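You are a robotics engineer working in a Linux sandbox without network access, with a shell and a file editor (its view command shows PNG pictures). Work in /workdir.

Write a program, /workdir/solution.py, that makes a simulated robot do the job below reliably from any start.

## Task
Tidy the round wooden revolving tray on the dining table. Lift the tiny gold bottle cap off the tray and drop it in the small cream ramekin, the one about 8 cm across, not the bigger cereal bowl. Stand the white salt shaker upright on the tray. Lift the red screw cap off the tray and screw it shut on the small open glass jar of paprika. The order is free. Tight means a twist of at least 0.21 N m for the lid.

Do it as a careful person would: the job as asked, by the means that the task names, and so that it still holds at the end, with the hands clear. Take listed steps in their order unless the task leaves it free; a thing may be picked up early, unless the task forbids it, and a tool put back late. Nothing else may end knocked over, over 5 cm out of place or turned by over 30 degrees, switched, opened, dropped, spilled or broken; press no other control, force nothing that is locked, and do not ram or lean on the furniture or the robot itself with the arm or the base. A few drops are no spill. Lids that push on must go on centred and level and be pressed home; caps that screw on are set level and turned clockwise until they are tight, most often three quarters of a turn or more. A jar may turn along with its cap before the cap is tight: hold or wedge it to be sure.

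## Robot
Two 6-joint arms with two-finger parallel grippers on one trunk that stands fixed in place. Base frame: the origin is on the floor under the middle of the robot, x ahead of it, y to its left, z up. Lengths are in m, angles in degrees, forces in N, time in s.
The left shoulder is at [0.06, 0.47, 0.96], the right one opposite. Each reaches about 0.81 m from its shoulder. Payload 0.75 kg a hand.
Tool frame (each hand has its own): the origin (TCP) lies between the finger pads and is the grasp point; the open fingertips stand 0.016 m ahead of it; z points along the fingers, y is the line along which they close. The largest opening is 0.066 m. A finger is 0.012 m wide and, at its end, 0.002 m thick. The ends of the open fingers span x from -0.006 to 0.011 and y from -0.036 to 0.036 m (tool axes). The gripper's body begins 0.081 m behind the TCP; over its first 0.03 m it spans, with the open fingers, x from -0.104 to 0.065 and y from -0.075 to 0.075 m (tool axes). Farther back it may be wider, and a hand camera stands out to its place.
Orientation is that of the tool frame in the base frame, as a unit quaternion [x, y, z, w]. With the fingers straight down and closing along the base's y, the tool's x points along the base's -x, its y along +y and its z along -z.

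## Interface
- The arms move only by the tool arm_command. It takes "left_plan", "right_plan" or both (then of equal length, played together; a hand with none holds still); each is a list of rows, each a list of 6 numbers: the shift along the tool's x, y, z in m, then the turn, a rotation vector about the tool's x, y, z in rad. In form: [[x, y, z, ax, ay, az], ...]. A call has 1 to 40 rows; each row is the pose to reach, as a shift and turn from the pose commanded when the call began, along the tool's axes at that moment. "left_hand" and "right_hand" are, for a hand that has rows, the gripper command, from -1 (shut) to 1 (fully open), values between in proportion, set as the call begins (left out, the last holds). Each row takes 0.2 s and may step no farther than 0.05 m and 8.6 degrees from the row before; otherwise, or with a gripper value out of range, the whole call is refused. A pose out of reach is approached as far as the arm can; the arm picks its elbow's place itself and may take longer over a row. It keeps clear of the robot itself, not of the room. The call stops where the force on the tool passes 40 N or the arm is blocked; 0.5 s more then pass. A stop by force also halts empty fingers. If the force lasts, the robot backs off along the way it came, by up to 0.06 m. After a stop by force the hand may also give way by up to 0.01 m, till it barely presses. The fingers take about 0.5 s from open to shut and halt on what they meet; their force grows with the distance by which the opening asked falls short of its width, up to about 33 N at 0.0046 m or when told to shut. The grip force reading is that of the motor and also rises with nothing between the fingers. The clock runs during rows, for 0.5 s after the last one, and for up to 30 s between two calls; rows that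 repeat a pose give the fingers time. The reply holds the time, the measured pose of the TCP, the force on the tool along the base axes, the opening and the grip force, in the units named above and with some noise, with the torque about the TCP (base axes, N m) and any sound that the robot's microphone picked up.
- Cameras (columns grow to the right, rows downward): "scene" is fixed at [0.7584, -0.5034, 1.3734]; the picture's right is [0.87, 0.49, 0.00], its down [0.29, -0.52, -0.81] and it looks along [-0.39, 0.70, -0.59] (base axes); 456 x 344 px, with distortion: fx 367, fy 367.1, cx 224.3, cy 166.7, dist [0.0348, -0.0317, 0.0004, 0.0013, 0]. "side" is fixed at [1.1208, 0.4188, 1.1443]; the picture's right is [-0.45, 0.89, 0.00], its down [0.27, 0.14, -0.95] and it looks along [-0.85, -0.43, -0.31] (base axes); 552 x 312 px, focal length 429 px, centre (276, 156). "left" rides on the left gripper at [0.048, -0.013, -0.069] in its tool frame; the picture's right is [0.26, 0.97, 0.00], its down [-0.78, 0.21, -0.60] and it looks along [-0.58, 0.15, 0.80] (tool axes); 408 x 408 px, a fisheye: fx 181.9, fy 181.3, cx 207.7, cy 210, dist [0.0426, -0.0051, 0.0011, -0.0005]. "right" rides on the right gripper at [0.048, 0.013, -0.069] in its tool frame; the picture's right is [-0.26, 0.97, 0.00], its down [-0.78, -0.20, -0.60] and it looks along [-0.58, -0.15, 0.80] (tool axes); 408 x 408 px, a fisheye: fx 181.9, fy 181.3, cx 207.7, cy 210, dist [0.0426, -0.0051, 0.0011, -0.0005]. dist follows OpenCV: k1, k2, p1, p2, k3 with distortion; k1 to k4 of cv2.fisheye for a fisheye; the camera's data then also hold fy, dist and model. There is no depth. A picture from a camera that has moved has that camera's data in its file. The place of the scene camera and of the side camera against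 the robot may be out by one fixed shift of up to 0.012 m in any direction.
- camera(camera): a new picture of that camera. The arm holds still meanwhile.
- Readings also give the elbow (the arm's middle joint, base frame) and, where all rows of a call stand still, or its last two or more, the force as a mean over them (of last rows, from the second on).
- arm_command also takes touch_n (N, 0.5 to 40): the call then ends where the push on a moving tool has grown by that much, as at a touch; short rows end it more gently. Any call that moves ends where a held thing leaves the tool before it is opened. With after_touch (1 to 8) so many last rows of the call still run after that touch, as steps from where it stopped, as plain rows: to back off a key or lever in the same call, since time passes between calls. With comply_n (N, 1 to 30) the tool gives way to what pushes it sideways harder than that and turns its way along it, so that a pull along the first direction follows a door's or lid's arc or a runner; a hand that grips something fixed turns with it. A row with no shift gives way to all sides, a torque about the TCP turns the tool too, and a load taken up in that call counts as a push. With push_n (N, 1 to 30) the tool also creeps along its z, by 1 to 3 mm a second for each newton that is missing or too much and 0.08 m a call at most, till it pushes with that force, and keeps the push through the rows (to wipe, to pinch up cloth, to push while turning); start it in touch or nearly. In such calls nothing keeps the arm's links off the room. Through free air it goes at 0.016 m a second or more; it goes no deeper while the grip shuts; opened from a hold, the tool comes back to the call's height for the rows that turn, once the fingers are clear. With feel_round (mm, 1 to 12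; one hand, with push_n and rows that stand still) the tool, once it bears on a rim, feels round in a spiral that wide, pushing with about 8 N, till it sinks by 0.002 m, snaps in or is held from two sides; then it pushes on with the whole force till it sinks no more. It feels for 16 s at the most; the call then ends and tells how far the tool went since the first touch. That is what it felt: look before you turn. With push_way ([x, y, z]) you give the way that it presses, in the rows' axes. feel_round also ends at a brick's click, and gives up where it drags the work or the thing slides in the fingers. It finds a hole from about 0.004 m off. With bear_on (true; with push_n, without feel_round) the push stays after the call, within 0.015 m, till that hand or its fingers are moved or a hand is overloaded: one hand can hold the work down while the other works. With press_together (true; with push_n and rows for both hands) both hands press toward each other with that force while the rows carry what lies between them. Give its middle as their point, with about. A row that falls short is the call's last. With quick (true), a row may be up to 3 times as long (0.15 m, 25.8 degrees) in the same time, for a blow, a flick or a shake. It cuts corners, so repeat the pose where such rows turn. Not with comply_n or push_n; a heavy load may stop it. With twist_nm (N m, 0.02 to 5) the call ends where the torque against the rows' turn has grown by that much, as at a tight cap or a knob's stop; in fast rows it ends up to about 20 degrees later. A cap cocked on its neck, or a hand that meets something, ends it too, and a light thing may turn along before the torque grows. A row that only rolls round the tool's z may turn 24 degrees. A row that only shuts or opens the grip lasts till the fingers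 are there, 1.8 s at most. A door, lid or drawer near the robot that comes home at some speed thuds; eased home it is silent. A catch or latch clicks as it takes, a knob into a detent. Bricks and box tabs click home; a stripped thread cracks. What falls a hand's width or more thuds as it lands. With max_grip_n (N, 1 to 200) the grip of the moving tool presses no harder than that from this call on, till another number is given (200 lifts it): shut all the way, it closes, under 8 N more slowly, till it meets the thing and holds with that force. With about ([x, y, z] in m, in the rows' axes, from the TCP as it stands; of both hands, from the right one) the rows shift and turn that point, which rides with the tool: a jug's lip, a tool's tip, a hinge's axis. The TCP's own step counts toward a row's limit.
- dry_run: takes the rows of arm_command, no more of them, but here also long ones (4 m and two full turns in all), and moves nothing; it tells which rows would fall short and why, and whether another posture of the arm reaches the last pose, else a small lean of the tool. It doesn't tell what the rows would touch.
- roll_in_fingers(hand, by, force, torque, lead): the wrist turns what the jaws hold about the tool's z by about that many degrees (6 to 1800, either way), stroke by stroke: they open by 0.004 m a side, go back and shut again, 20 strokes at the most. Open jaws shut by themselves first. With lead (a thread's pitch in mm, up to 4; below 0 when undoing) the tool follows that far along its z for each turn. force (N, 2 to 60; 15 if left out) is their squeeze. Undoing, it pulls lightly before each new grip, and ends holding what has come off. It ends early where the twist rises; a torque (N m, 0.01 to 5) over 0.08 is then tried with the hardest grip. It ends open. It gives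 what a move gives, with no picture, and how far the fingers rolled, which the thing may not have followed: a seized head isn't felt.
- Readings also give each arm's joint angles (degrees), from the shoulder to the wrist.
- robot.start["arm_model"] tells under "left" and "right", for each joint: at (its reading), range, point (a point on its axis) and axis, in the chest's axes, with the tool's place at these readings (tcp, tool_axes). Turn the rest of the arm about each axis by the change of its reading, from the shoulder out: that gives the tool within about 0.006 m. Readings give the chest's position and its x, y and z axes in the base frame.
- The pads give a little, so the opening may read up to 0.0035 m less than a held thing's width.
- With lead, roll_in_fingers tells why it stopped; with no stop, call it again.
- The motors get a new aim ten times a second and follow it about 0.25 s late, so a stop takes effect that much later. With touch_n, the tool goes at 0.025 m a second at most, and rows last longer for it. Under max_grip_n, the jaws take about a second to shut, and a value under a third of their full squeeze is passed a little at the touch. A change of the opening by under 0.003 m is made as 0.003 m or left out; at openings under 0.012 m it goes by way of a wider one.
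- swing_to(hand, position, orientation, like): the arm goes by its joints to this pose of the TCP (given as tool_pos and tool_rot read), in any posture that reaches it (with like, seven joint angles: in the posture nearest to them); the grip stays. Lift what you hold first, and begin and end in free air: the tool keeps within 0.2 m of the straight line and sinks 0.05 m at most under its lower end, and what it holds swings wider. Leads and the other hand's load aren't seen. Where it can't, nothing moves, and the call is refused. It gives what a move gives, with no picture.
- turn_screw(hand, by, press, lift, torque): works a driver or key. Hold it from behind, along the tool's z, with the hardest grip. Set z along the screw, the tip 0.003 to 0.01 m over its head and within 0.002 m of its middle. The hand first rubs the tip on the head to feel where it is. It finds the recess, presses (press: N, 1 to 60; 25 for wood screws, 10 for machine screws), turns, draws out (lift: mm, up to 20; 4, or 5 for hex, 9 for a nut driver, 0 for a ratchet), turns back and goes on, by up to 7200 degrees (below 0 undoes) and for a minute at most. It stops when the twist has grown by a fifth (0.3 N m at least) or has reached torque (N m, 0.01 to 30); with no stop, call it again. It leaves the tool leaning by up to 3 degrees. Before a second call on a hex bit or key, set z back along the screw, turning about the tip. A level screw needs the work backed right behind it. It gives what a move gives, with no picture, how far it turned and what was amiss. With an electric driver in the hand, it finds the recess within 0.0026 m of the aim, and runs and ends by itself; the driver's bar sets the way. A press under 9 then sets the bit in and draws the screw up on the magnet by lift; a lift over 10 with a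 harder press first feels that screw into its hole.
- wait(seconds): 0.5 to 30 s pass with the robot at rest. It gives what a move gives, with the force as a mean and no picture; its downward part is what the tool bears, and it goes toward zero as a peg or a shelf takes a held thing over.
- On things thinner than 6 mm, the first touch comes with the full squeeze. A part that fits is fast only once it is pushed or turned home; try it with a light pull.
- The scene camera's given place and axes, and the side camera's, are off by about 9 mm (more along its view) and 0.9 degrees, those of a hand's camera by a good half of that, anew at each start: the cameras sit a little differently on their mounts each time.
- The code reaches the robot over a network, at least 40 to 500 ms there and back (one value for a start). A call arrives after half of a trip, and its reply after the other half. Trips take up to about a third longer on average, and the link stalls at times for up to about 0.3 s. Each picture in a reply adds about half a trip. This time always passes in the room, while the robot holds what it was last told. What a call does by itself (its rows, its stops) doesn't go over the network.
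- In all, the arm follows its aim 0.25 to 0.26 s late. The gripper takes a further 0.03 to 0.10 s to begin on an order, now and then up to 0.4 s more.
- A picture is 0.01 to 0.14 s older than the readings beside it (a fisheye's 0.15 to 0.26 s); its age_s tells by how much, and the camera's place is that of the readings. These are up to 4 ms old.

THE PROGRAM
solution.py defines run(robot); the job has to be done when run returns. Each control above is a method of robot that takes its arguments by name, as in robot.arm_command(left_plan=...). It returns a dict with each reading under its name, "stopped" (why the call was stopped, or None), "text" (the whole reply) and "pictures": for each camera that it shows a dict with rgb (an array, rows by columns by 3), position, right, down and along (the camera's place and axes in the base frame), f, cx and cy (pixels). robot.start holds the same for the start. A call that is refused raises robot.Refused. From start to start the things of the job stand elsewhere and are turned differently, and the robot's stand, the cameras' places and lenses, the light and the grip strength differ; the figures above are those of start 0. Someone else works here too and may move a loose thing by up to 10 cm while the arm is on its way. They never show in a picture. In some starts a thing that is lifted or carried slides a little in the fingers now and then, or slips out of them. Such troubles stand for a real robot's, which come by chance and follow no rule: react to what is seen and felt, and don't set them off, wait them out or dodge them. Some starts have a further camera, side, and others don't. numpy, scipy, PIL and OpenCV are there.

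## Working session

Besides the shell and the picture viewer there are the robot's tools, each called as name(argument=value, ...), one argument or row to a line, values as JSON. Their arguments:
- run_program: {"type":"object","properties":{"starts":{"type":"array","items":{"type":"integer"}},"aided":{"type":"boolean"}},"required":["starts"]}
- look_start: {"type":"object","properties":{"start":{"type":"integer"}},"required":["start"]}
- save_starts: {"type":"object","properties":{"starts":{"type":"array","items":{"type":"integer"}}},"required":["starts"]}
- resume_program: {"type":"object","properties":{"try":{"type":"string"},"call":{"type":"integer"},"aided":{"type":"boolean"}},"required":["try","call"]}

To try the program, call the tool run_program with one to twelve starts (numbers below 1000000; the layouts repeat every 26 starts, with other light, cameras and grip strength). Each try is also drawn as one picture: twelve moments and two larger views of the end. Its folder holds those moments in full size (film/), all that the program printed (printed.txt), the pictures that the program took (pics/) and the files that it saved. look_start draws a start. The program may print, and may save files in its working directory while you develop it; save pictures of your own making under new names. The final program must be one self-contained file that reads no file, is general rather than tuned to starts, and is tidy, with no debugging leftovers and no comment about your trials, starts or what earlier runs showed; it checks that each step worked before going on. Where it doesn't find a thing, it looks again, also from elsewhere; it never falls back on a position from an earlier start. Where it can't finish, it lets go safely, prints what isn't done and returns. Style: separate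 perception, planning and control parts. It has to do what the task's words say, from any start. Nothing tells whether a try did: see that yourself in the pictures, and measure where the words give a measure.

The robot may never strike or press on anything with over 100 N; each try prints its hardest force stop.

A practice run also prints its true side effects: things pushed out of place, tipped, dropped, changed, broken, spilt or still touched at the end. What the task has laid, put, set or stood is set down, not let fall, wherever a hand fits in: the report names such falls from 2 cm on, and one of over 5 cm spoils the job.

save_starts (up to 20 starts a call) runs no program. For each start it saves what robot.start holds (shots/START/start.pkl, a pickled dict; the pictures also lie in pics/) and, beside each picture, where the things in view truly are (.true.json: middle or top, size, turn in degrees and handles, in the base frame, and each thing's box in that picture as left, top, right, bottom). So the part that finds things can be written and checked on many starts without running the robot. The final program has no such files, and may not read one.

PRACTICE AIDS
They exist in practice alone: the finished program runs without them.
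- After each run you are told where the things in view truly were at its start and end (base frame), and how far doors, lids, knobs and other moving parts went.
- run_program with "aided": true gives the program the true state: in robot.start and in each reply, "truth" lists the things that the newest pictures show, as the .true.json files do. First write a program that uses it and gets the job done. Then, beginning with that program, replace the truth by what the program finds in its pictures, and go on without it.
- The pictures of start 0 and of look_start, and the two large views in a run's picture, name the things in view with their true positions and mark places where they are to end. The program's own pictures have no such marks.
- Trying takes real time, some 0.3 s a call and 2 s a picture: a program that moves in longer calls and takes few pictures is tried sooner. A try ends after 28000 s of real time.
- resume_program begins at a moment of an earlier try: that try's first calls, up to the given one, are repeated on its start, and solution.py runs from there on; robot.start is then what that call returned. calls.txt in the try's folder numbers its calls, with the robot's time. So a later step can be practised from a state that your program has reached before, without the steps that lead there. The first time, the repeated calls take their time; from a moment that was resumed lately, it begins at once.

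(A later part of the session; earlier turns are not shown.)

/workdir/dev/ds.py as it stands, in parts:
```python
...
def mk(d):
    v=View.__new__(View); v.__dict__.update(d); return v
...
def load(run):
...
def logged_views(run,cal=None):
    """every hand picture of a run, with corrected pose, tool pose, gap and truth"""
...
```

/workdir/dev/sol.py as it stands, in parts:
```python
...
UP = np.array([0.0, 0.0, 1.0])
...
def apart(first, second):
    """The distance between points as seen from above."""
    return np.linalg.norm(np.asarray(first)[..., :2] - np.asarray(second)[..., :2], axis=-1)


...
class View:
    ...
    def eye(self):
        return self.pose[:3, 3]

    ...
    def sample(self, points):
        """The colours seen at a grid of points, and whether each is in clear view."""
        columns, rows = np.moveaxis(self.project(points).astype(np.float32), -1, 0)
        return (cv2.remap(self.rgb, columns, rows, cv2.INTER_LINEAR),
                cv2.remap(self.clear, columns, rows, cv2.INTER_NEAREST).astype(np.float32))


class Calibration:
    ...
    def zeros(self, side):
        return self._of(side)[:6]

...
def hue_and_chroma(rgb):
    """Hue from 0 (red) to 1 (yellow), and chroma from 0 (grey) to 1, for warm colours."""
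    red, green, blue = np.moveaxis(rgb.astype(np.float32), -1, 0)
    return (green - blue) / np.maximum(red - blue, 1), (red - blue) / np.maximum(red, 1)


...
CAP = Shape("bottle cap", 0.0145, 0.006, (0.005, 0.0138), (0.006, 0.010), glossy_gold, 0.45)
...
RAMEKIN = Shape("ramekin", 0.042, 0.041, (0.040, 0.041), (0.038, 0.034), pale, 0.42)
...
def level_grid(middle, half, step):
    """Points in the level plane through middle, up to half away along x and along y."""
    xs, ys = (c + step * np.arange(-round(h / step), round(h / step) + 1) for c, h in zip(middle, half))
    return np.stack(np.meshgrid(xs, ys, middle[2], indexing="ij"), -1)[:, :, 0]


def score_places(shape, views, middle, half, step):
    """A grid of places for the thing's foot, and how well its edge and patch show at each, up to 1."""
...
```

```bash
cd /workdir/dev; sed -n 1,340p src/g_job.py
```

```text
# ======================================================================================
# The job
# ======================================================================================

class Handler:
    """Finding, taking and leaving things, each with its check."""

    def __init__(self, robot):
        self.rig, self.scene = Rig(robot), Scene()
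        self.arms = list(self.rig.arms.values())
        self.misses = Counter()    # how many tries in a row to grip each thing have not worked out
        self.tray_turn = 0.0

    # ---- moving ----

    def other(self, arm):
        return next(other for other in self.arms if other is not arm)

    def travel(self, arm, goal):
        """Takes the hand to goal, over whatever stands in the way."""
        way = self.scene.route(arm, goal)
        summit = np.argmax(np.round([pose[2, 3] for pose in way], 4))
        if way[0][2, 3] > arm.pose[2, 3] + 0.003:
            arm.go(way[0])
        for leg in (way[:summit + 1], way[summit:]):    # the trailing arm must be up before it goes on
            if len(leg) > 1:
                arm.follow(thinned(leg, 0.02 if arm.load else 0.04))
        if abs(way[-1][2, 3] - goal[2, 3]) > 0.003:
            arm.go(goal)
        arm.check_load()

    def park(self, arm):
        home = survey_pose(arm, SURVEY[-1])
        if wrist_bends(arm, arm.pose)[0] < LEAST_BEND / 2 or arm.angles[4] < 0 or TRAY not in self.scene.places:
            arm.go(within_reach(arm, raised(arm.pose, max(0.22 - arm.pose[2, 3], 0))))
            arm.swing(home)
        elif np.linalg.norm(between(arm.pose, home)[:3]) > 0.05:
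            self.travel(arm, home)

    # ---- looking ----

    def survey_shots(self):
        """Moves the hands over the table; gives their pictures with the joint angles, as read."""
        stops = [(self.arms, stop) for stop in SURVEY]
        stops += [([arm], stop) for arm in self.arms for stop in SURVEY_ALONE + SURVEY[-1:]]
        shots = []
        for arms, stop in stops:
            self.rig.move({arm: arc(arm, arm.pose, survey_pose(arm, stop)) for arm in arms})
            if len(arms) > 1 or stop in SURVEY_ALONE:
                shots += [(arm.side, arm.angles, self.rig.picture(arm.side)) for arm in arms]
        return shots

    def placed(self, shots):
        for side, angles, view in shots:
            self.rig.arms[side].place_view(view, angles, self.rig.arms[side].gap)
        return [view for _, _, view in shots]

    def note(self, shape, views, middle=Scene.MIDDLE, half=Scene.HALF):
        """Notes where many pictures show a thing; tells whether they do."""
        place, score = self.scene.best_place(shape, views, middle, half, 0.002)
        if score > 0.4 * from_afar(shape).convincing:
            self.scene.places[shape] = place
        return shape in self.scene.places

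    def survey(self):
        """Calibrates the arms and cameras, and notes where everything stands."""
        for arm in self.arms:
            if arm.angles[2] < 30 * DEG:
                arm.swing(survey_pose(arm, SURVEY[0]))
        shots = self.survey_shots()
        if self.rig.calibration.fit(shots) < 300:
            raise Trouble("the hand cameras show too little to calibrate by")
        views = self.placed(shots)
        if not self.note(TRAY, views):
            raise Trouble("the tray is not to be seen")
        for shape in (LID, CAP):
            self.note(shape, views, self.scene.places[TRAY], (TRAY.edge[1],) * 2)
        for shape in (RAMEKIN, SHAKER, JAR):
            self.note(shape, views)
        grid = level_grid(Scene.MIDDLE, Scene.HALF, 0.005)
        inside = 0.005 * table_margin(views, grid, self.scene.places[TRAY]) > JAR.radius + 0.013
        self.scene.standing_room = grid[::2, ::2][inside[::2, ::2]]

    def spot(self, shape, view, reach=0.125):
        """Notes where one picture shows a thing, near where it was last seen; gives that place or None."""
        expected = self.scene.last_seen(shape)
        form, place, score = self.scene.likeliest(shape, view, expected, reach)
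        if place is None or score < form.convincing * (0.6 if apart(place, expected) < 0.012 else 1):
            return None
        self.scene.put(form, place)
        self.scene.ruled_out = []
        if form is not shape:
            raise Trouble(f"the {shape.name} has {'fallen over' if form is FALLEN_SHAKER else 'come upright'}")
        return place

    def look_round(self, shape):
        """Looks for a thing from several sides above where it was last seen; tells whether it is there."""
        place = self.scene.last_seen(shape)
        arm = min(self.arms, key=lambda arm: (arm.load is None, apart(arm.shoulder, place)))
        self.park(self.other(arm))
        for yaw in (0, 70, -70):
            self.travel(arm, vantage(arm, place, yaw * DEG))
            if self.spot(shape, arm.look(), 0.16) is not None:
                return True
        return False

    def search(self, shape):
        """Finds a thing that is not where it was, first near by, then all over the table."""
        if self.scene.last_seen(shape) is not None and self.look_round(shape):
            return
        self.scene.places.pop(shape, None)
        if any(arm.load for arm in self.arms):
            raise Trouble(f"the {shape.name} is not where it was")
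        for arm in self.arms:
            self.park(arm)
        views = self.placed(self.survey_shots())
        self.scene.ruled_out = []
        while len(self.scene.ruled_out) < 4 and self.note(shape, views):
            if self.look_round(shape):
                return
            self.scene.ruled_out.append(self.scene.places.pop(shape))
        for place in self.scene.fallen_hints(views) if shape.name == SHAKER.name else ():
            self.scene.lose(shape, place)
            if self.look_round(shape):
                return
        raise Trouble(f"the {shape.name} is not to be seen")

    def whereabouts(self, shape):
        if shape not in self.scene.places:
            self.search(shape)
        return self.scene.places[shape]

    def stands(self, shape, place, within):
        """Whether a thing is seen standing at place."""
        return self.look_round(shape) and apart(self.scene.places[shape], place) < within

    # ---- taking ----

    def approach(self, shape, plan):
        """Brings an open hand close to a thing, looking anew on the way; gives the choice that plan makes for it."""
        close = BITES[shape].look
        height = far = max(close, 0.09)
        for looks in range(6):
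            expected = self.whereabouts(shape)
            choice = plan(expected)
            if not choice:
                if not looks:
                    self.scene.lose(shape, expected)
                raise Trouble(f"no hand gets at the {shape.name}")
            self.park(self.other(choice.arm))
            self.travel(choice.arm, lookout(choice.arm, choice.pose, height))
            place = self.spot(shape, choice.arm.look())
            if place is None:
                self.search(shape)
            elif height == close and np.linalg.norm(place - expected) < 0.006:
                return choice._replace(pose=make_pose(place - expected) @ choice.pose)
            height = close if place is not None and apart(place, expected) < 0.02 else far
        raise Trouble(f"the {shape.name} is not found twice in one place")

    def straddle_flat(self, arm, shape, pose):
        """Sets the fingertips either side of a flat thing, just clear of the ground, which they first feel for."""
        expected = self.scene.places[shape]
        arm.grip(BITES[shape].gap)
        arm.creep(raised(pose, height) for height in (0.018, 0.011))
        if not arm.lower_to_touch(pose, 0.016):
            raise Trouble(f"the fingertips met nothing beside the {shape.name}")
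        error = lowest_tip(arm.pose) - expected[2]
        arm.go(raised(arm.pose, 0.016))
        view = arm.look()
        if error > 0.01 or self.spot(shape, view, 0.007) is None:
            self.withdraw(arm, BITES[shape].gap)
            raise Trouble(f"the {shape.name} is no longer between the fingers")
        self.rig.calibration.felt(arm.side, error)
        place = self.scene.places[shape] = pinpoint(shape, view, self.scene.places[shape])
        pose = make_pose(place - expected + (place[2] + 0.0013 - lowest_tip(pose)) * UP) @ pose
        arm.creep(raised(pose, height) for height in (0.009, 0.004))
        arm.lower_to(pose)

    def stays(self, shape, view):
        """Whether a close picture still shows a tall thing in its place; after a miss less will do."""
        place = self.scene.places[shape]
        if shape is CAPPED_JAR:
            return shows(shape, view, place)
        waists = level_grid(place + BITES[shape].height * UP, (0.005, 0.005), 0.001).reshape(-1, 3)
        axis = UP if shape is SHAKER else fallen_axis(self.scene.shaker_heading)
        return shaker_fit(view, waists, axis)[0].max() > 0.47 - 0.03 * self.misses[shape]

    def straddle_tall(self, arm, shape, pose):
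        """Brings the fingers either side of a tall thing, as long as it is seen to stay there."""
        if BITES[shape].gap < FULL_GAP:
            arm.grip(BITES[shape].gap)
        for distance in (0.06, 0.04, 0.02):
            arm.go(backed(arm, pose, distance))
            if not self.stays(shape, arm.look()):
                self.withdraw(arm, BITES[shape].gap)
                raise Trouble(f"the {shape.name} is no longer before the fingers")
        arm.creep(backed(arm, pose, distance) for distance in (0.008, 0.0))

    def pick(self, shape, plan):
        """Grips a thing in the way that plan chooses for its place; gives that choice."""
        choice = self.approach(shape, plan)
        arm, pose = choice.arm, choice.pose
        self.misses[shape] += 1
        (self.straddle_flat if shape.height < 0.02 else self.straddle_tall)(arm, shape, pose)
        arm.grip(0)
        if not arm.holds(shape):
            self.withdraw(arm, BITES[shape].gap)
            raise Trouble(f"the fingers missed the {shape.name}")
        self.misses[shape] = 0
        place = self.scene.places.pop(shape)
        arm.load = Load(shape, place, stance(arm, pose)[3], wrist_bends(arm, pose),
                        arm.pose[2, 3] - place[2], inverse(arm.pose) @ make_pose(place))
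        return choice

    def fetch(self, shape, plan, most_tilt):
        """Grips a thing by plan(arm, place, most_tilt); if no hand can, the thing is first brought nearer."""
        def direct(place):
            return cheapest(plan(arm, place, most_tilt) for arm in self.arms)

        def handover(place):
            return cheapest(self.scene.transfer(arm, shape, place, spots, most_tilt) for arm in self.arms)

        if self.misses[shape] > 1 and self.tray_angle(self.whereabouts(shape)):
            self.turn_tray(self.tray_angle(self.scene.places[shape]))
        for _ in range(3):
            place = self.whereabouts(shape)
            if direct(place):
                break
            spots = list(itertools.islice(filter(direct, self.scene.handover_spots(self.arms, shape)[:30]), 0, 12, 4))
            if handover(place):
                choice = self.pick(shape, handover)
                self.set_down(choice.arm, choice.detail)
            elif self.tray_angle(place):
                self.turn_tray(self.tray_angle(place))
        return self.pick(shape, direct)

    # ---- leaving ----

    def withdraw(self, arm, gap=FULL_GAP):
        """Opens the hand and draws it back."""
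        arm.grip(gap)
        arm.load = None
        arm.go(backed(arm, arm.pose, 0.06))
        if gap < FULL_GAP:
            arm.grip(FULL_GAP)

    def land(self, arm, pose):
        """Lowers the held thing through pose until it stands or slides up between the fingers, and lets go of it."""
        shape = arm.load.shape
        stands = arm.lower_to_touch(pose, 0.02)
        place = carry(arm.pose, arm.load.foot[:3, 3])
        self.scene.put(shape, np.r_[place[:2], self.scene.ground(place)])
        arm.relax()
        self.withdraw(arm, BITES[shape].gap)
        if not stands:
            self.scene.lose(shape, place)
            raise Trouble(f"the {shape.name} slid in the fingers as it was set down")

    def bring(self, arm, pose):
        """Carries the held thing to where it rests with the hand in pose, and leaves it there."""
        self.travel(arm, raised(pose, 0.022))
        arm.go(raised(pose, 0.015))
        self.land(arm, pose)

    def set_down(self, arm, place):
        """Stands the held thing at place."""
        choice = self.scene.leave(arm, place)
        if not choice:
            raise Trouble(f"there is no room to set the {arm.load.shape.name} down")
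        self.bring(arm, raised(choice.pose, place[2] + arm.load.hang - choice.pose[2, 3]))

    def let_go(self):
        """Frees both hands safely, the higher one first; what one still holds is set down."""
        for arm in sorted(self.arms, key=lambda arm: -arm.pose[2, 3]):
            load = arm.load
            if load and arm.holds(load.shape):
                if load.shape is CAPPED_JAR:
                    self.land(arm, raised(arm.pose, -0.004))
                else:
                    self.set_down(arm, load.origin)
            elif load or arm.gap < FULL_GAP - 0.003:
                if load:
                    self.scene.lose(load.shape, arm.pose[:3, 3])
                arm.relax()
                self.withdraw(arm, FULL_GAP if load else HOLD_GAP)
        for arm in sorted(self.arms, key=lambda arm: -arm.pose[2, 3]):
            self.park(arm)

    # ---- the revolving tray ----

    def tray_angle(self, place):
        """How far to turn the tray to bring place nearer to a shoulder; 0 if that is of no use."""
        tray = self.scene.places[TRAY]
        shoulder = min((arm.shoulder for arm in self.arms), key=lambda shoulder: apart(shoulder, tray))
        angle = wrap(heading(tray, shoulder) - heading(tray, place))
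        useful = place[2] > 0 and apart(place, tray) > 0.02 and abs(angle) > 25 * DEG and apart(place, shoulder) > 0.57
        return np.clip(angle, -90 * DEG, 90 * DEG) if useful else 0.0

    def turn_tray(self, angle):
        """Takes the tray round anticlockwise with a light press of the shut fingertips."""
        choice = cheapest(self.scene.tray_stroke(arm, angle) for arm in self.arms)
        if not choice:
            raise Trouble("no hand can turn the tray")
        arm, tray = choice.arm, self.scene.places[TRAY]
        self.park(self.other(arm))
        self.travel(arm, raised(choice.pose, 0.04))
        arm.grip(0.004)
        arm.go(raised(choice.pose, 0.012))
        if not arm.lower_to_touch(choice.pose, 0.014):
            raise Trouble("the fingertips did not meet the tray")
        poses = [raised(pose, arm.pose[2, 3] - choice.pose[2, 3]) for pose in choice.detail]
        arm.work([arm.pose], press=4)
        arm.work(poses, press=4)
        arm.go(raised(arm.pose, 0.04))
        arm.grip(FULL_GAP)
        self.tray_turn += angle
        for shape, place in self.scene.places.items():
            if place[2] > 0:
                self.scene.places[shape] = carry(swivel(tray, angle * UP), place)

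    def turn_tray_back(self):
        while abs(wrap(self.tray_turn)) > 5 * DEG:
            self.turn_tray(np.clip(-wrap(self.tray_turn), -90 * DEG, 90 * DEG))


class Job(Handler):
    """The three steps of the job."""

    # Where to aim, relative to the jar's mouth as seen, each time the red cap has landed on the rim.
    AIMS = np.vstack([np.zeros((2, 3)), 0.0018 * spokes(np.array([0, 180, 60, 240, 120, 300]) * DEG)])
    SEATED_LID = 0.0895         # the height of the red cap's foot over the neck, before it is turned
    THREAD_LEAD = 0.0046 / (2 * np.pi)
    LEAST_TURN = 150 * DEG      # a red cap that stops sooner is cocked
    SNUG, FIRM = 0.17, 0.3      # twists in N m, read at the wrist, whose friction adds up to 0.2
    TIGHT = 0.18                # the sum of what the twist has exceeded FIRM by, step after step

    def __init__(self, robot):
        super().__init__(robot)
        self.jar_home = None
        self.lid_origin = None
```

```bash
cd /workdir/dev; sed -n 341,640p src/g_job.py
```

```text
        self.lid_turn = 0.0
        self.lid_seated = self.lid_tight = self.cap_lifted = False

    # ---- the red cap ----

    def close_jar(self):
        if self.lid_seated and CAPPED_JAR not in self.scene.places:
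            self.lid_seated = self.lid_tight
            self.search(CAPPED_JAR)
            self.lid_seated = True
        if not self.lid_seated:
            self.seat_lid()
        if not self.lid_tight:
            holder = self.hold_jar()
            self.screw(self.other(holder), holder)
            self.let_go()

    def restore_jar(self):
        """Puts the jar back if it had to be moved."""
        if self.lid_seated:
            if apart(self.whereabouts(CAPPED_JAR), self.jar_home) > 0.015:
                self.shift_jar(self.jar_home)
            if not self.stands(CAPPED_JAR, self.jar_home, 0.03):
                self.search(CAPPED_JAR)
                raise Trouble("the jar does not stand in its place")

    def seat_lid(self):
        """Fetches the red cap and sets it level over the jar's neck."""
        self.whereabouts(JAR)
        arm = self.fetch(LID, self.scene.lid_transfer, 33).arm
        self.lid_origin = arm.load.origin
        for offset in self.AIMS:
            jar, seat = self.aim_at_mouth(arm)
            poses = hooking_poses(arm, make_pose(offset) @ seat, jar + offset + JAR.height * UP)
            self.travel(arm, raised(poses[0], 0.028))
            arm.creep(raised(poses[0], height) for height in (0.016, 0.009, 0.004))
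            arm.check_load()
            arm.lower_to(poses[0])
            for pose in poses[1:]:
                arm.work([pose])
            arm.lower_to_touch(poses[-1], 0.012)
            arm.check_load()
            if seat[2, 3] - arm.pose[2, 3] > 0.0065:
                self.scene.places[CAPPED_JAR] = self.scene.places.pop(JAR)
                self.jar_home = jar if self.jar_home is None else self.jar_home
                self.lid_turn, self.lid_seated = 0.0, True
                arm.relax()
                self.withdraw(arm)
                return
            arm.go(raised(seat, 0.025))
        raise Trouble("the red cap does not go over the jar's neck")

    def aim_at_mouth(self, arm):
        """Measures the jar and the held red cap in one picture; gives the jar's place and the pose with rim on rim."""
        for _ in range(6):
            expected = self.scene.places[JAR]
            seat = self.scene.leave(arm, expected + JAR.height * UP)
            overlook = self.scene.overlook(arm, expected, seat.pose) if seat else None
            if overlook is None:
                raise Trouble("the hand with the red cap does not get at the jar")
            self.travel(arm, overlook)
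            arm.settle(overlook, 0.002, tries=1)
            view = arm.look()
            if self.spot(JAR, view) is None:
                self.search(JAR)
                continue
            jar = jar_axis(view, self.scene.places[JAR])
            if jar is None or apart(jar, view.eye) > 0.004:
                continue
            lid = lid_from_above(view, arm.pose @ arm.load.foot)
            if lid is None:
                raise Trouble("the red cap has shifted in the fingers")
            self.scene.places[JAR] = jar
            foot = inverse(arm.pose) @ lid
            shift = jar + JAR.height * UP - (seat.pose @ foot)[:3, 3]
            hang = seat.pose[2, 3] + shift[2] - JAR.height
            if abs(hang - arm.load.hang) > 0.0025:    # else the height that was felt at the grip is the better one
                arm.load = arm.load._replace(hang=hang, foot=foot)
            shift[2] += arm.load.hang - hang
            return jar, make_pose(shift) @ seat.pose
        raise Trouble("the jar's mouth is not seen clearly")

    def shift_jar(self, goal):
        """Moves the jar to goal, gripped by its body and kept just above the table."""
        arm = self.pick(CAPPED_JAR, lambda place: cheapest(self.scene.shift(arm, place, goal) for arm in self.arms)).arm
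        start, take = arm.load.origin, arm.pose
        way = self.scene.jar_way(start, goal)
        if way is None:
            raise Trouble("the jar's way is blocked")
        poses = [make_pose(point - start) @ take for point in way]
        arm.go(raised(take, 0.007))
        arm.follow([raised(pose, 0.007) for pose in poses[1:]])
        arm.check_load()
        self.land(arm, poses[-1])

    def hold_jar(self):
        """Has one hand take the jar from the side, where the other can get at it from above; gives that hand."""
        for patience in (12, 20, 30, 40, 60):
            station = self.scene.station(self.arms, patience)
            if not station:
                break
            if station.detail is not None:
                self.shift_jar(station.detail)
            elif self.flank_jar(station):
                station.arm.relax()
                station.arm.grip(0)
                if not station.arm.holds(CAPPED_JAR):
                    raise Trouble("the second hand missed the jar")
                return station.arm
        raise Trouble("there is no place where both hands get at the jar")

    def flank_jar(self, hold):
        """Brings a level hand's fingers either side of the jar, correcting by sight; tells whether it reaches."""
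        arm, jar = hold.arm, self.scene.places[CAPPED_JAR]
        self.park(self.other(arm))
        arm.swing(within_reach(arm, raised(backed(arm, hold.pose, 0.085), 0.11)))
        arm.grip(HOLD_GAP)
        for distance in (0.085, 0.05):
            arm.go(backed(arm, hold.pose, distance))
            shift = lid_from_beside(arm.look(), jar + self.SEATED_LID * UP)
            if shift is None:
                self.park(arm)
                self.search(CAPPED_JAR)
                return False
            self.rig.calibration.level_errors[arm.side] += shift
            hold = self.scene.hold(arm, jar)
            if not hold:
                self.park(arm)
                return False
        arm.creep(backed(arm, hold.pose, distance) for distance in (0.04, 0.022, 0.01, 0.0))
        return True

    def screw(self, arm, holder):
        """Turns the red cap on the held jar clockwise, stroke by stroke, until it is tight."""
        jar, snug, strain = self.scene.places[CAPPED_JAR], False, 0.0
        first, last = screwing_stroke(arm, jar, holder)
        self.travel(arm, within_reach(arm, raised(screwing_pose(arm, jar, first), 0.04)))
        arm.grip(SCREW_GAP)
        while self.lid_turn < 900 * DEG:
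            self.grip_lid_on_jar(arm, first)
            arm.roll(0, 0.004)
            while stance(arm, arm.pose)[4] > last + 8 * DEG:
                angle = (2.5 if strain else 6 if snug else 16) * DEG
                arm.roll(angle, angle * self.THREAD_LEAD)
                self.lid_turn += angle
                snug = arm.twist > self.SNUG
                strain += max(arm.twist - self.FIRM, 0)
                if strain > self.TIGHT:
                    if self.lid_turn < self.LEAST_TURN:
                        self.take_lid_off(arm, holder, first, last)
                        raise Trouble("the red cap sat cocked on the jar")
                    self.lid_tight = True
                    return
            self.let_lid_go(arm, first)
        self.lid_turn = self.LEAST_TURN
        raise Trouble("the red cap does not get tight")

    def grip_lid_on_jar(self, arm, yaw):
        grid, scores = score_places(CAPPED_JAR, [arm.look()], self.scene.places[CAPPED_JAR], (0.02, 0.02), 0.0005)
        if scores.max() < 0.6 * CAPPED_JAR.convincing:
            raise Trouble("the red cap is not seen on the held jar")
        jar = self.scene.places[CAPPED_JAR] = grid.reshape(-1, 3)[scores.argmax()]
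        pose = raised(screwing_pose(arm, jar, yaw), -np.clip(self.lid_turn * self.THREAD_LEAD, 0, 0.003))
        arm.creep(raised(pose, height) for height in (0.018, 0.008, 0.0))
        arm.grip(0)
        if not arm.holds(LID):
            raise Trouble("the fingers missed the red cap on the held jar")

    def let_lid_go(self, arm, yaw):
        """Opens the fingers, lifts them off the red cap and rolls the hand to yaw."""
        arm.relax()
        arm.grip(SCREW_GAP)
        arm.go(raised(arm.pose, 0.025))
        above = raised(screwing_pose(arm, self.scene.places[CAPPED_JAR], yaw), 0.035)
        arm.follow(arc(arm, arm.pose, within_reach(arm, above)))

    def take_lid_off(self, arm, holder, first, last):
        """Undoes what the red cap has been turned, lifts it off and frees the jar."""
        while True:
            angle = first - stance(arm, arm.pose)[4]
            arm.relax()
            arm.roll(-angle, -angle * self.THREAD_LEAD)
            self.lid_turn -= angle
            if self.lid_turn < -20 * DEG:
                break
            self.let_lid_go(arm, last)
            self.grip_lid_on_jar(arm, last)
        foot = self.scene.places[CAPPED_JAR] + self.SEATED_LID * UP
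        arm.load = Load.of(arm, arm.pose, LID, foot)._replace(origin=self.lid_origin)
        self.scene.places[JAR], self.lid_seated = self.scene.places.pop(CAPPED_JAR), False
        arm.go(within_reach(arm, raised(arm.pose, 0.04)))
        holder.relax()
        self.withdraw(holder, HOLD_GAP)
        self.park(holder)

    # ---- the bottle cap ----

    def drop_cap(self):
        self.whereabouts(RAMEKIN)
        if self.cap_lifted and self.cap_in_ramekin():
            return
        drops = {arm: self.scene.drop(arm) for arm in self.arms}
        arm = self.fetch(CAP, lambda arm, place, most_tilt: drops[arm] and cheapest(
            self.scene.grip(arm, CAP, place, tilt) for tilt in tilts_to(most_tilt)), 42).arm
        self.cap_lifted = True
        for _ in range(5):
            expected, choice = self.scene.places[RAMEKIN], self.scene.drop(arm)
            if not choice:
                raise Trouble("the hand with the bottle cap does not get at the ramekin")
            self.travel(arm, lookout(arm, choice.pose, 0.06))
            place = self.spot(RAMEKIN, arm.look())
            if place is None:
                self.search(RAMEKIN)
            elif apart(place, expected) < 0.012:
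                break
        else:
            raise Trouble("the ramekin is not found twice in one place")
        pose = make_pose(place - expected) @ choice.pose
        arm.creep(raised(pose, height) for height in (0.03, 0.012, 0.0))
        arm.grip(BITES[CAP].gap)
        arm.load = None
        arm.go(raised(pose, 0.03))
        arm.grip(FULL_GAP)
        if not self.cap_in_ramekin():
            self.scene.lose(CAP, place)
            raise Trouble("the bottle cap is not in the ramekin")

    def cap_in_ramekin(self):
        """Looks into the ramekin with the nearer hand."""
        self.search(RAMEKIN)
        place = self.scene.places[RAMEKIN]
        arm = min(self.arms, key=lambda arm: apart(arm.pose[:3, 3], place))
        return cap_shows_in(arm.look(), place)

    # ---- the salt shaker ----

    def stand_shaker(self):
        self.look_round(TRAY)
        middle = self.scene.places[TRAY] + TRAY_FLOOR * UP

        def plan(arm, place, most_tilt):
            goals = [middle + offset * spokes(heading(middle, arm.shoulder)) for offset in (0, 0.025, 0.04, 0.05)]
            return self.scene.transfer(arm, SHAKER, place, goals, most_tilt)

        if FALLEN_SHAKER in self.scene.places:
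            self.right_shaker()
            if self.stands(SHAKER, middle, 0.055):
                return
        choice = self.fetch(SHAKER, plan, 72)
        self.set_down(choice.arm, choice.detail)
        if not self.stands(SHAKER, middle, 0.066):
            raise Trouble("the salt shaker does not stand on the tray")

    def right_shaker(self):
        """Stands the fallen salt shaker up on the tray, laying it there first if need be."""
        for _ in range(4):
            self.search(FALLEN_SHAKER)
            _, arm, _, (form, place, pose) = self.pick(FALLEN_SHAKER, functools.partial(self.scene.rescue, self.arms))
            arm.load = Load.of(arm, pose, form, place)
            self.bring(arm, pose)
            if form is SHAKER:
                return
        raise Trouble("no hand can stand the fallen salt shaker up")


def free_hands(job):
    """Lets go of everything and parks the arms, in spite of trouble on the way."""
    for _ in range(3):
        with contextlib.suppress(Trouble):
            return job.let_go()


def attempt(job, step, undone):
    """Does a step, freeing the hands and trying again after trouble; tells whether it got done."""
    for _ in range(8):
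        try:
            if any(arm.load for arm in job.arms):
                raise Trouble("a hand finds no way to set down what it holds")
            step()
            return True
        except Trouble as trouble:
            reason = trouble
        free_hands(job)
    print(f"Not done: {undone}, because {reason}.")
    return False


def run(robot):
    job = Job(robot)
    if attempt(job, job.survey, "nothing has been tidied"):
        attempt(job, job.close_jar, "the red cap is not screwed shut on the jar")
        attempt(job, job.restore_jar, "the jar is not back in its place")
        attempt(job, job.drop_cap, "the bottle cap is not in the ramekin")
        attempt(job, job.turn_tray_back, "the tray is not turned back")
        attempt(job, job.stand_shaker, "the salt shaker does not stand on the tray")
        free_hands(job)
```

```bash
cd /workdir/dev; cat ds.py; cat tr.sh; cat verdict.py; cat tracer.py; ls ../runs | tail -14; ls ../runs/041_start211 | head -20
```

```text
import pickle,glob,sys,numpy as np,cv2
sys.path.insert(0,'/workdir/dev')
from sol import *
np.set_printoptions(precision=2,suppress=True,linewidth=200)
def mk(d):
    v=View.__new__(View); v.__dict__.update(d); return v
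def prep(v,gap=0.066):
    v.clear=np.ones(v.rgb.shape[:2],np.uint8); v.hide_hand(v.tool,gap,False)
def load(run):
    D=pickle.load(open(f'/workdir/runs/{run}/log.pkl','rb')); st=D['log'][0][2]
    chest=np.array(st['chest position']); cal=Calibration({s:Chain(st['arm_model'][s],chest) for s in SIDES}); cal.values=D['values']
    sv=[]
    for s,q,d in D['shots']:
        v=mk(dict(d)); v.pose=cal.camera_pose(s,q,v.pose); v.side=s; v.tool=cal.tool_pose(s,q); prep(v); sv.append(v)
    cu=[]
    for n,s,p,d,t in D.get('views',[]):
        v=mk(d); v.side=s; v.tool=p; v.name=n; v.truth=t; prep(v); cu.append(v)
    return dict(cal=cal,survey=sv,close=cu,truth=D.get('truth0'),start=st,D=D)
RUNS=sorted(r.split('/')[-1] for r in glob.glob('/workdir/runs/018_*') if '.' not in r.split('/')[-1])
def logged_views(run,cal=None):
    """every hand picture of a run, with corrected pose, tool pose, gap and truth"""
    D=pickle.load(open(f'/workdir/runs/{run}/log.pkl','rb')); st=dict(D['log'][0][2]); chest=np.array(st['chest position'])
    cal=Calibration({s:Chain(st['arm_model'][s],chest) for s in SIDES}); cal.values=D['values']; out=[]; T={}
    for i,(n,kw,r) in enumerate(D['log']):
        st.update(r); x=dict(D.get('extra',[])).get(i,{})
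        if 'level' in x: cal.level_errors=x['level']; cal.length_errors={s:x[s] for s in SIDES}
        for t in r.get('truth') or []: T[t['name']]=t
        if n=='camera' and kw['camera'] in SIDES:
            s=kw['camera']; ch=cal.chains[s]; q=ch.blend(make_pose(st[s+'_tool_pos'],Rotation.from_quat(st[s+'_tool_rot']).as_matrix()),np.array(st[s+'_joint angles'])[ch.index]*DEG)
            v=View(r['pictures'][s]); v.pose=cal.camera_pose(s,q,v.pose); v.tool=cal.tool_pose(s,q); v.gap=st[s+'_finger_gap']; v.hide_hand(v.tool,v.gap,v.gap<0.042); v.call=i; v.side=s; v.truth=dict(T); out.append(v)
    return out
#!/bin/bash
# tr.sh run first last : the trace between two calls
awk -v a=$2 -v b=$3 '{ if (match($0,/\[[0-9]+ [0-9.]+s\]/)) n=substr($0,RSTART+1,RLENGTH)+0; if (n>=a && n<=b) print }' /workdir/runs/$1/trace.txt | grep -v "> park\|cam {" | sed -E "s/^ +//; s/ +/ /g; s/\[ /[/g; s/'(left|right)_hand'/h/" | cut -c1-${4:-130}
"""dev: last true places seen in an aided run, and the lid's turn and twist"""
import pickle,sys,glob,re,numpy as np
for d in sorted(glob.glob('/workdir/runs/%s_*'%sys.argv[1])):
    try: L=pickle.load(open(d+'/log.pkl','rb'))['log']
    except Exception: continue
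    T={}; F={}
    for n,kw,r in L:
        for t in r.get('truth') or []: T[t['name']]=t; F.setdefault(t['name'],t)
    c=lambda n,D=T: np.array(D[n].get('centre',D[n].get('top')))*1000
    tr=open(d+'/trace.txt').read(); i=tr.rfind('> screw('); tw=[float(x) for x in re.findall(r' T(-?[\d.]+) g',tr[i:tr.find('> let_go',i)])] if i>=0 else [0]
    print(d[-12:],'lid dz%.0f off%.0f'%(c('lid')[2]-c('spice jar')[2],np.hypot(*(c('lid')-c('spice jar'))[:2])),'turn %.0f'%((F['spice jar']['yaw']*0+T['lid']['yaw']-T['spice jar']['yaw'])%360),'twist %.2f'%max(tw),
      '| jar moved %.0f'%np.hypot(*(c('spice jar')-c('spice jar',F))[:2]),'| cap off%.0f z%.0f'%(np.hypot(*(c('bottle cap')-c('ramekin'))[:2]),c('bottle cap')[2]),
      '| shaker off%.0f z%.0f'%(np.hypot(*(c('salt shaker')-c('middle of the revolving tray'))[:2]),c('salt shaker')[2]))
    if len(sys.argv)>2:
        seg=tr[i:tr.find('> let_go',i)]; Q=[(int(y),float(t)) for y,t in re.findall(r'arm[12] +[lr] p\[[^\]]+\] t-?\d+ y(-?\d+) .* T(-?[\d.]+) g3',seg)]
        print('     ',' '.join('%d:%.2f'%(y-Q[-1][0],t) for y,t in Q[-10:]))
"""dev only: wraps the program with a call log and a trace"""
import sys,pickle,functools,traceback,copy,time
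sys.path.insert(0,'/workdir/dev')
import numpy as np
np.set_printoptions(precision=1,suppress=True,linewidth=220)
K={'tray':'middle of the revolving tray','bottle cap':'bottle cap','red cap':'lid','jar':'spice jar','capped jar':'spice jar','ramekin':'ramekin','salt shaker':'salt shaker'}
class Rec:
    def __init__(s,robot,out):
        s.r=robot; s.start=robot.start; s.Refused=robot.Refused; s.log=[('start',{},robot.start)]; s.truth={}; s.seen(robot.start); s.out=out; s.t=0; s.job=None; s.extra=[]
    def seen(s,r):
        for t in r.get('truth') or []: s.truth[t['name']]=t
    def __getattr__(s,n):
        f=getattr(s.r,n)
        def g(**kw):
            try: r=f(**kw)
            except Exception as e:
                s.out('  ! %s refused: %s'%(n,e)); raise
            s.log.append((n,kw,r)); s.seen(r); s.t=r.get('time',s.t)
            s.extra.append((len(s.log)-1,dict(copy.deepcopy(s.job.rig.calibration.length_errors),level=copy.deepcopy(s.job.rig.calibration.level_errors)) if s.job else {}))
            o=[]
            for side in ('left','right'):
                if side+'_plan' in kw or kw.get('hand')==side:
                    try:
                        a=s.job.rig.arms[side]; s.job.rig.readings.update(r); P=a.pose; st=s.S.stance(a,P)
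                        o.append('%s p%s t%.0f y%.0f l%.0f F%s T%.2f g%.1f'%(side[0],P[:3,3]*1000,*(st[3:]/s.S.DEG),np.round(r[side+'_force']).astype(int),a.twist,a.gap*1000))
                    except Exception as e: o.append(repr(e))
            opts={k:v for k,v in kw.items() if not k.endswith('_plan')}
            rows=max([len(v) for k,v in kw.items() if k.endswith('_plan')],default=0)
            notes=[(k,v) for k,v in r.items() if 'reach' in k or 'sound' in k or 'heard' in k]
            s.out('  [%d %.1fs] %s%s %s %s %s %s'%(len(s.log)-1,s.t,n[:3],rows or '',{k:(round(v,2) if isinstance(v,float) else v) for k,v in opts.items() if not isinstance(v,list)} or '',' | '.join(o),('STOP '+r['stopped'][:90]) if r.get('stopped') else '',notes or ''))
            return r
        return g
def show(S,v):
    if isinstance(v,S.Shape): return v.name
    if isinstance(v,S.Arm): return v.side
    if isinstance(v,S.Choice): return 'Choice(%.0f %s t%.0f y%.0f)'%(v.cost,v.arm.side,*(S.stance(v.arm,v.pose)[3:5]/S.DEG))
    if isinstance(v,np.ndarray) and v.shape==(4,4): return 'P'+str(v[:3,3]*1000)
    if isinstance(v,np.ndarray) and v.shape==(3,): return str(v*1000)
    if isinstance(v,(float,np.floating)): return '%.3f'%v
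    if isinstance(v,tuple) and not hasattr(v,'_fields'): return '('+' '.join(show(S,x) for x in v)+')'
    if isinstance(v,(bool,np.bool_,int,str,type(None))): return str(v)
    return '.'
def traced(S,robot,main=None):
    f=open('trace.txt','w'); depth=[0]
    def out(t): f.write(' '*depth[0]+t+'\n'); f.flush()
    rec=Rec(robot,out); rec.S=S
    def wrap(owner,name,quiet=False):
        g=getattr(owner,name)
        @functools.wraps(g)
        def h(*a,**k):
            t='%s(%s)'%(name,' '.join(x for x in (show(S,x) for x in a) if x!='.'))
            if not quiet: out('> '+t); depth[0]+=1
            try: r=g(*a,**k)
            except S.Trouble as e:
                if not quiet: depth[0]-=1
                if not getattr(e,'told',0): e.told=1; out('TROUBLE in %s: %s'%(t,e)); rec.nt=getattr(rec,'__dict__').get('nt',0)+1; rec.nt<=6 and print('[%d] T: %s'%(len(rec.log)-1,str(e)[:100]))
                raise
            if not quiet: depth[0]-=1
            if quiet or r is not None:
                extra=''
                if name=='best_place':
                    tr=rec.truth.get(K.get(a[1].name)); t='best_place(%s)'%a[1].name
                    if tr and r[0] is not None: extra=' err %s'%((r[0][:2]-np.array(tr.get('centre',tr.get('top')))[:2])*1000)
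                out('= %s -> %s%s'%(t if quiet else name,show(S,r),extra))
            return r
        setattr(owner,name,h)
    for c in (S.Handler,S.Job):
        for n,g in list(vars(c).items()):
            if callable(g) and not isinstance(g,staticmethod) and not n.startswith('_') and n not in ('other','placed','whereabouts','spot','note','tray_angle','travel','park','withdraw'): wrap(c,n)
    wrap(S.Scene,'best_place',True); wrap(S.Scene,'best_fallen_place',True); wrap(S.Scene,'rescue',True); wrap(S.Scene,'station',True); wrap(S.Calibration,'fit',True)
    for n in getattr(S,'TRACE',('jar_axis','lid_from_above','lid_from_beside','cap_shows_in','screwing_stroke','pinpoint')):
        if hasattr(S,n): wrap(S,n,True)
    init=S.Job.__init__
    def init2(self,r): rec.job=self; init(self,r)
    S.Job.__init__=init2
    try: (main or S.run)(rec)
    except Exception: out(traceback.format_exc()); print(traceback.format_exc()[-350:])
    finally:
        print('calls',len(rec.log),'pics',sum(n=='camera' for n,_,_ in rec.log),'time %.0f'%rec.t)
        j=rec.job
        pickle.dump(dict(log=rec.log,extra=rec.extra,values=j.rig.calibration.values,places={k.name:v for k,v in j.scene.places.items()}),open('log.pkl','wb'))
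040_start202
040_start203
041_start204
041_start205
041_start206
041_start207
041_start208
041_start209
041_start210
041_start211
041_start212
041_start213
041_start214
041_start215
calls.txt
film
film.png
log.pkl
pics
printed.txt
solution.py
trace.txt
```

```bash
cd /workdir/dev; cat exp4.py; cat devsol.py; cat build.sh; cat ed.py
```

```text
"""dev: lays the shaker down on purpose, then lets the program recover"""
import sys; sys.path.insert(0,'/workdir/dev')
import sol as S, tracer, numpy as np
from sol import *
def main(rec):
    job=Job(rec); job.survey(); sc=job.scene; rng=np.random.default_rng(int(abs(rec.start['left_force'][0]*1000+rec.start['right_force'][1]*77+rec.start['right_tool_pos'][1]*1e4)))
    attempt(job,job.drop_cap,'cap')
    arm=job.fetch(LID,sc.lid_transfer,33).arm
    T=sc.places[TRAY]
    for spot in sc.standing_room[np.argsort(apart(sc.standing_room,sc.places[JAR]))]:
        if apart(spot,T)>0.22 and all(apart(spot,p)>o.radius+0.05 for o,p in sc.others(LID)) and spot[0]>0.25 and sc.leave(arm,spot): job.set_down(arm,spot); break
    for k in range(2):
        mid=T+TRAY_FLOOR*UP
        c=job.fetch(SHAKER,lambda a,p,m: sc.transfer(a,SHAKER,p,[mid+o*spokes(heading(mid,a.shoulder)) for o in (0,.05)],m),60); arm=c.arm; p0=arm.load.origin
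        for _ in range(300):
            p=p0+np.r_[rng.normal(0,0.04,2),0]; p[2]=sc.ground(p); h=rng.uniform(-np.pi,np.pi); d=apart(np.array([p,p+0.08*spokes(np.array(h))]),T)
            if not (d.min()>0.19 or d.max()<0.13): continue
            pose=swivel(p+0.02*spokes(np.array(h)),38*DEG*spokes(np.array(h+np.pi/2)))@make_pose(p-p0)@arm.pose
            if easy(arm,raised(pose,0.02)) and wrist_bends(arm,pose)[0]>LEAST_BEND and sc.room(arm,[pose],without=SHAKER)[0]>0.005: break
        else: print('no lay'); return
        job.travel(arm,raised(pose,0.03)); arm.go(raised(pose,0.003)); arm.grip(FULL_GAP); arm.go(within_reach(arm,raised(arm.pose,0.07))); arm.load=None; sc.lose(SHAKER,p); free_hands(job)
        t=rec.truth['salt shaker']; n=len(rec.log); print('[%d] laid'%n,t['centre'],t.get('tilt'),'h%.0f'%(h/DEG))
        ok=attempt(job,job.stand_shaker,'shaker'); t=rec.truth['salt shaker']; print('[%d] ->'%len(rec.log),ok,t['centre'],t.get('tilt'))
        if not ok: break
    free_hands(job)
def run(robot): tracer.traced(S,robot,main)
import sys; sys.path.insert(0,'/workdir/dev')
import sol, tracer
def run(robot):
    tracer.traced(sol,robot)
#!/bin/bash
cd /workdir/dev; cat src/*.py > sol.py; python3 -c "import sol"
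def sub(f,old,new,count=1):
    p='/workdir/dev/src/'+f; s=open(p).read()
    assert s.count(old)>=1,(f,old[:60]); assert count!=1 or s.count(old)==1,(f,'many',old[:60])
    open(p,'w').write(s.replace(old,new))
def span(f,a,b,new):
    p='/workdir/dev/src/'+f; s=open(p).read(); i=s.index(a); j=s.index(b,i+1)
    open(p,'w').write(s[:i]+new+s[j:])
```

```bash
cd /workdir/dev; grep -n "drop_cap" ../runs/041_start211/trace.txt; ./tr.sh 041_start211 168 204 150; rm -f /tmp/*.png; cat > /tmp/v1.py <<'E'
from ds import *
V=[v for v in logged_views('041_start211') if 188<=v.call<=203]
print([v.call for v in V])
ims=[cv2.resize(v.rgb,None,fx=1.5,fy=1.5,interpolation=cv2.INTER_CUBIC) for v in V[-3:]]
cv2.imwrite('/tmp/a211.png',np.hstack(ims)[...,::-1])
for v in V: print(v.call,v.truth['bottle cap'],v.truth['ramekin'].get('centre'))
E
PYTHONPATH=/workdir/dev:$PYTHONPATH python3 /tmp/v1.py
```

```text
219:> drop_cap()
258:TROUBLE in drop_cap(): a move was stopped (stopped in row 8 (right hand): the held thing left the tool; the commanded pose is now the measured one)
265:> drop_cap()
[168 307.5s] arm8 r p[363.8 -271.7 135.6] t-0 y-0 l0 F[15 9 -2] T-0.01 g66.0 
[169 309.1s] arm3 r p[364.6 -273.3 132. ] t-1 y0 l-0 F[-4 -2 5] T0.07 g66.0 
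= best_place(bottle cap) -> ([364. -274. 27.] 0.694) err [2. -1.]
[171 311.9s] arm3 r p[365.4 -272.7 132.1] t0 y-0 l0 F[15 10 -2] T0.01 g66.0 
[172 313.8s] arm5 r p[365.2 -272.9 84.7] t0 y-0 l0 F[3 2 6] T-0.04 g66.0 
= best_place(bottle cap) -> ([364. -271. 27.] 0.719) err [2. 2.]
= approach -> Choice(0 right t0 y-0)
> straddle_flat(right bottle cap P[364. -271. 43.])
[174 316.2s] arm2 {h: 0.3} r p[364.4 -273.3 84. ] t-0 y-0 l0 F[-1 0 5] T-0.03 g42.9 
[175 318.0s] arm4 r p[364.4 -270.6 61.5] t-0 y-0 l0 F[4 2 7] T0.12 g42.9 
[176 319.7s] arm3 r p[363.3 -270.6 53.5] t0 y-1 l0 F[4 1 5] T-0.00 g42.9 
[177 321.0s] arm2 r p[363.6 -270.3 51.7] t0 y-1 l-0 F[1 1 6] T-0.06 g42.9 
[178 322.4s] arm2 r p[362.9 -270.8 48.8] t0 y-0 l-0 F[-1 1 6] T-0.06 g42.9 
[179 323.8s] arm2 r p[362.9 -270.9 46.4] t-0 y-1 l-0 F[0 1 7] T-0.03 g42.9 
[180 325.2s] arm2 r p[363.1 -270.7 44. ] t0 y-1 l-0 F[0 1 7] T-0.01 g42.9 
[181 326.6s] arm2 r p[363.3 -270.7 41.9] t0 y-0 l-0 F[-2 0 10] T0.08 g42.9 
[182 327.9s] arm2 r p[363.4 -270.3 41.8] t0 y-0 l0 F[0 1 19] T0.11 g43.2 
[183 329.5s] arm3 r p[362.6 -271.2 57.7] t0 y-0 l0 F[0 0 -10] T-0.04 g42.9 
= best_place(bottle cap) -> ([364. -271. 27.] 0.773) err [2. 1.]
= pinpoint(bottle cap [364. -271. 27.]) -> [363.6 -269.8 27. ]
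[185 331.9s] arm3 r p[363. -269.7 53.5] t0 y-1 l-0 F[-11 -8 4] T0.00 g42.9 
[186 333.5s] arm3 r p[364. -269.2 48.8] t0 y-1 l0 F[-11 -5 4] T0.05 g42.9 
[187 334.9s] arm2 r p[364.2 -268.8 47.7] t0 y-0 l0 F[-4 -3 4] T-0.06 g42.9 
[188 336.3s] arm2 r p[364. -269.2 47.3] t0 y-0 l0 F[1 1 5] T-0.04 g42.9 
[189 337.7s] arm2 r p[364.2 -269.1 46.3] t0 y-0 l0 F[2 2 6] T-0.01 g42.9 
[190 339.1s] arm2 r p[363.1 -269.6 44.2] t0 y-0 l0 F[4 2 7] T0.04 g42.9 
[191 340.6s] arm2 {h: -1.0} r p[362.8 -269.8 43.8] t0 y-0 l0 F[-1 0 7] T-0.03 g25.7 
= pick -> Choice(0 right t0 y-0)
= fetch -> Choice(0 right t0 y-0)
[192 342.5s] arm3 r p[362.2 -270.8 64. ] t-0 y-0 l0 F[-2 0 -11] T0.04 g25.7 
[193 345.8s] arm12 r p[476.6 -108. 75.4] t21 y-0 l0 F[-10 -10 4] T0.01 g25.7 
[194 348.7s] arm9 r p[530.7 9.3 74.5] t34 y0 l0 F[1 1 -1] T0.04 g0.0 STOP stopped in row 8 (right hand): the held thing left the tool; the commanded p
TROUBLE in drop_cap(): a move was stopped (stopped in row 8 (right hand): the held thing left the tool; the commanded pose is now the measured one)
> let_go()
[195 349.9s] arm1 r p[529.8 9. 71.8] t34 y0 l0 F[17 17 -2] T0.05 g0.0 
[196 352.1s] arm2 {h: 1.0} r p[529.7 9.1 71.5] t34 y0 l0 F[7 6 2] T-0.03 g65.7 
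[197 354.2s] arm6 r p[513.4 -8.5 123.1] t34 y0 l0 F[20 18 -5] T-0.07 g65.7 
[198 358.6s] arm17 r p[318.7 -467.9 331.8] t2 y1 l1 F[14 1 6] T-0.04 g65.7 
[199 360.2s] arm3 r p[309.9 -472.3 329.2] t1 y1 l2 F[13 0 6] T0.00 g65.7 
> drop_cap()
> cap_in_ramekin()
> search(ramekin)
> look_round(ramekin)
[200 364.4s] arm16 l p[540.4 25.7 197.9] t31 y0 l0 F[-20 21 -4] T-0.09 g66.0 
= best_place(ramekin) -> ([543. 29. 0.] 0.669) err [1. 3.]
= look_round -> True
= cap_shows_in([543. 29. 0.]) -> True
= cap_in_ramekin -> True
> turn_tray_back()
> stand_shaker()
> look_round(tray)
[203 370.4s] arm17 l p[323.1 464.2 333.1] t2 y-0 l0 F[12 -2 5] T0.03 g66.0 
[204 372.0s] arm3 l p[309.7 470.2 331.3] t1 y-0 l0 F[12 -2 7] T-0.07 g66.0 
[201, 202]
201 {'name': 'bottle cap', 'centre': [0.529, -0.03, 0.763], 'size': [0.029, 0.029, 0.006], 'yaw': -109.0, 'tilt': 90, 'foot_top_z': [0.744, 0.782]} [0.542, 0.026, 0.77]
202 {'name': 'bottle cap', 'centre': [0.529, -0.03, 0.763], 'size': [0.029, 0.029, 0.006], 'yaw': -109.0, 'tilt': 90, 'foot_top_z': [0.744, 0.782]} [0.542, 0.026, 0.77]
```

View /tmp/a211.png

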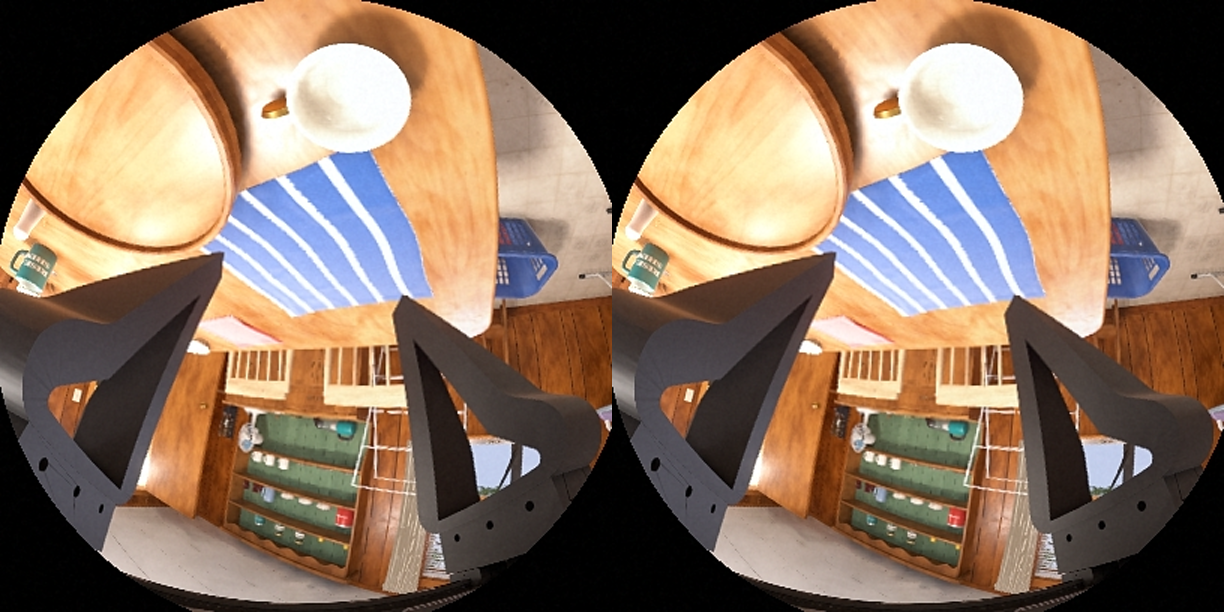

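```bash
cd /workdir/dev; cat > /tmp/r1.py <<'E'
from ds import *
import re,os
out=[]
for d in sorted(glob.glob('/workdir/runs/0[34]*_start*')):
    if not os.path.exists(d+'/trace.txt') or not os.path.exists(d+'/log.pkl'): continue
    tr=open(d+'/trace.txt').read()
    ms=list(re.finditer(r'= cap_shows_in\(\[([^\]]+)\]\) -> (\w+)',tr))
    if not ms: continue
    try: V={v.call:v for v in logged_views(d.split('/')[-1])}
    except Exception as e: print(d,e); continue
    for m in ms:
        n=int(re.findall(r'\[(\d+) [\d.]+s\]',tr[:m.start()])[-1]); 
        v=V.get(n)
        if v is None: continue
        p=np.array(m.group(1).split(),float)/1000
        t=v.truth.get('bottle cap'); r=v.truth.get('ramekin')
        inside=None if not (t and r) else bool(apart(np.array(t['centre']),np.array(r['centre']))<0.035 and t['centre'][2]<0.775)
        out.append((d.split('/')[-1],n,v.__dict__,p,m.group(2),inside))
        # the same ramekin before the drop
        for k in sorted(V):
            w=V[k]
            if k<n-6 and apart(w.eye,p)<0.11 and 0.15<w.eye[2]<0.33 and w.truth.get('ramekin') and apart(np.array(w.truth['ramekin']['centre']),p)<0.008 and w.gap>0.05 and apart(np.array(w.truth['bottle cap']['centre']),p)>0.06:
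                out.append((d.split('/')[-1],k,w.__dict__,p,'-',False))
pickle.dump(out,open('/workdir/dev/ram.pkl','wb')); print(len(out),Counter((o[4],o[5]) for o in out))
E
PYTHONPATH=/workdir/dev:$PYTHONPATH python3 /tmp/r1.py
```

```text
106 Counter({('-', False): 49, ('True', True): 46, ('False', False): 10, ('True', False): 1})
```

```bash
cd /workdir/dev; rm -f /tmp/*.png; cat > /tmp/r2.py <<'E'
from ds import *
R=pickle.load(open('/workdir/dev/ram.pkl','rb'))
tiles={True:[],False:[]}
for run,n,d,p,said,inside in R:
    v=mk(d); grid=level_grid(p+RAMEKIN.height*UP,(0.04,0.04),0.0007); rgb,clear=v.sample(grid)
    m=(apart(grid,p)<0.033)&(clear>0); hue,ch=hue_and_chroma(rgb); c=ch[m]
    if not len(c): continue
    q=np.quantile(c,[0.98,0.95])-np.median(c); s=score_places(CAP,[v],p+0.006*UP,(0.018,0.018),0.001)[1].max()
    t=np.zeros((140,118,3),np.uint8); t[25:,:115]=rgb
    cv2.putText(t,'%s %.2f %.2f'%(run[-3:],q[0],s),(0,10),0,0.4,(255,255,0)); cv2.putText(t,'%s %.2f'%(said,q[1]),(0,22),0,0.4,(255,255,0))
    tiles[inside].append((q[0]*(1 if inside else -1),t))
for k in tiles:
    T=[t for _,t in sorted(tiles[k],key=lambda x:x[0])][:48]; T+= [T[0]*0]*(-len(T)%12)
    cv2.imwrite('/tmp/ram%d.png'%k,np.vstack([np.hstack(T[i:i+12]) for i in range(0,len(T),12)])[...,::-1])
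E
PYTHONPATH=/workdir/dev:$PYTHONPATH python3 /tmp/r2.py
```

```text
(no output)
```

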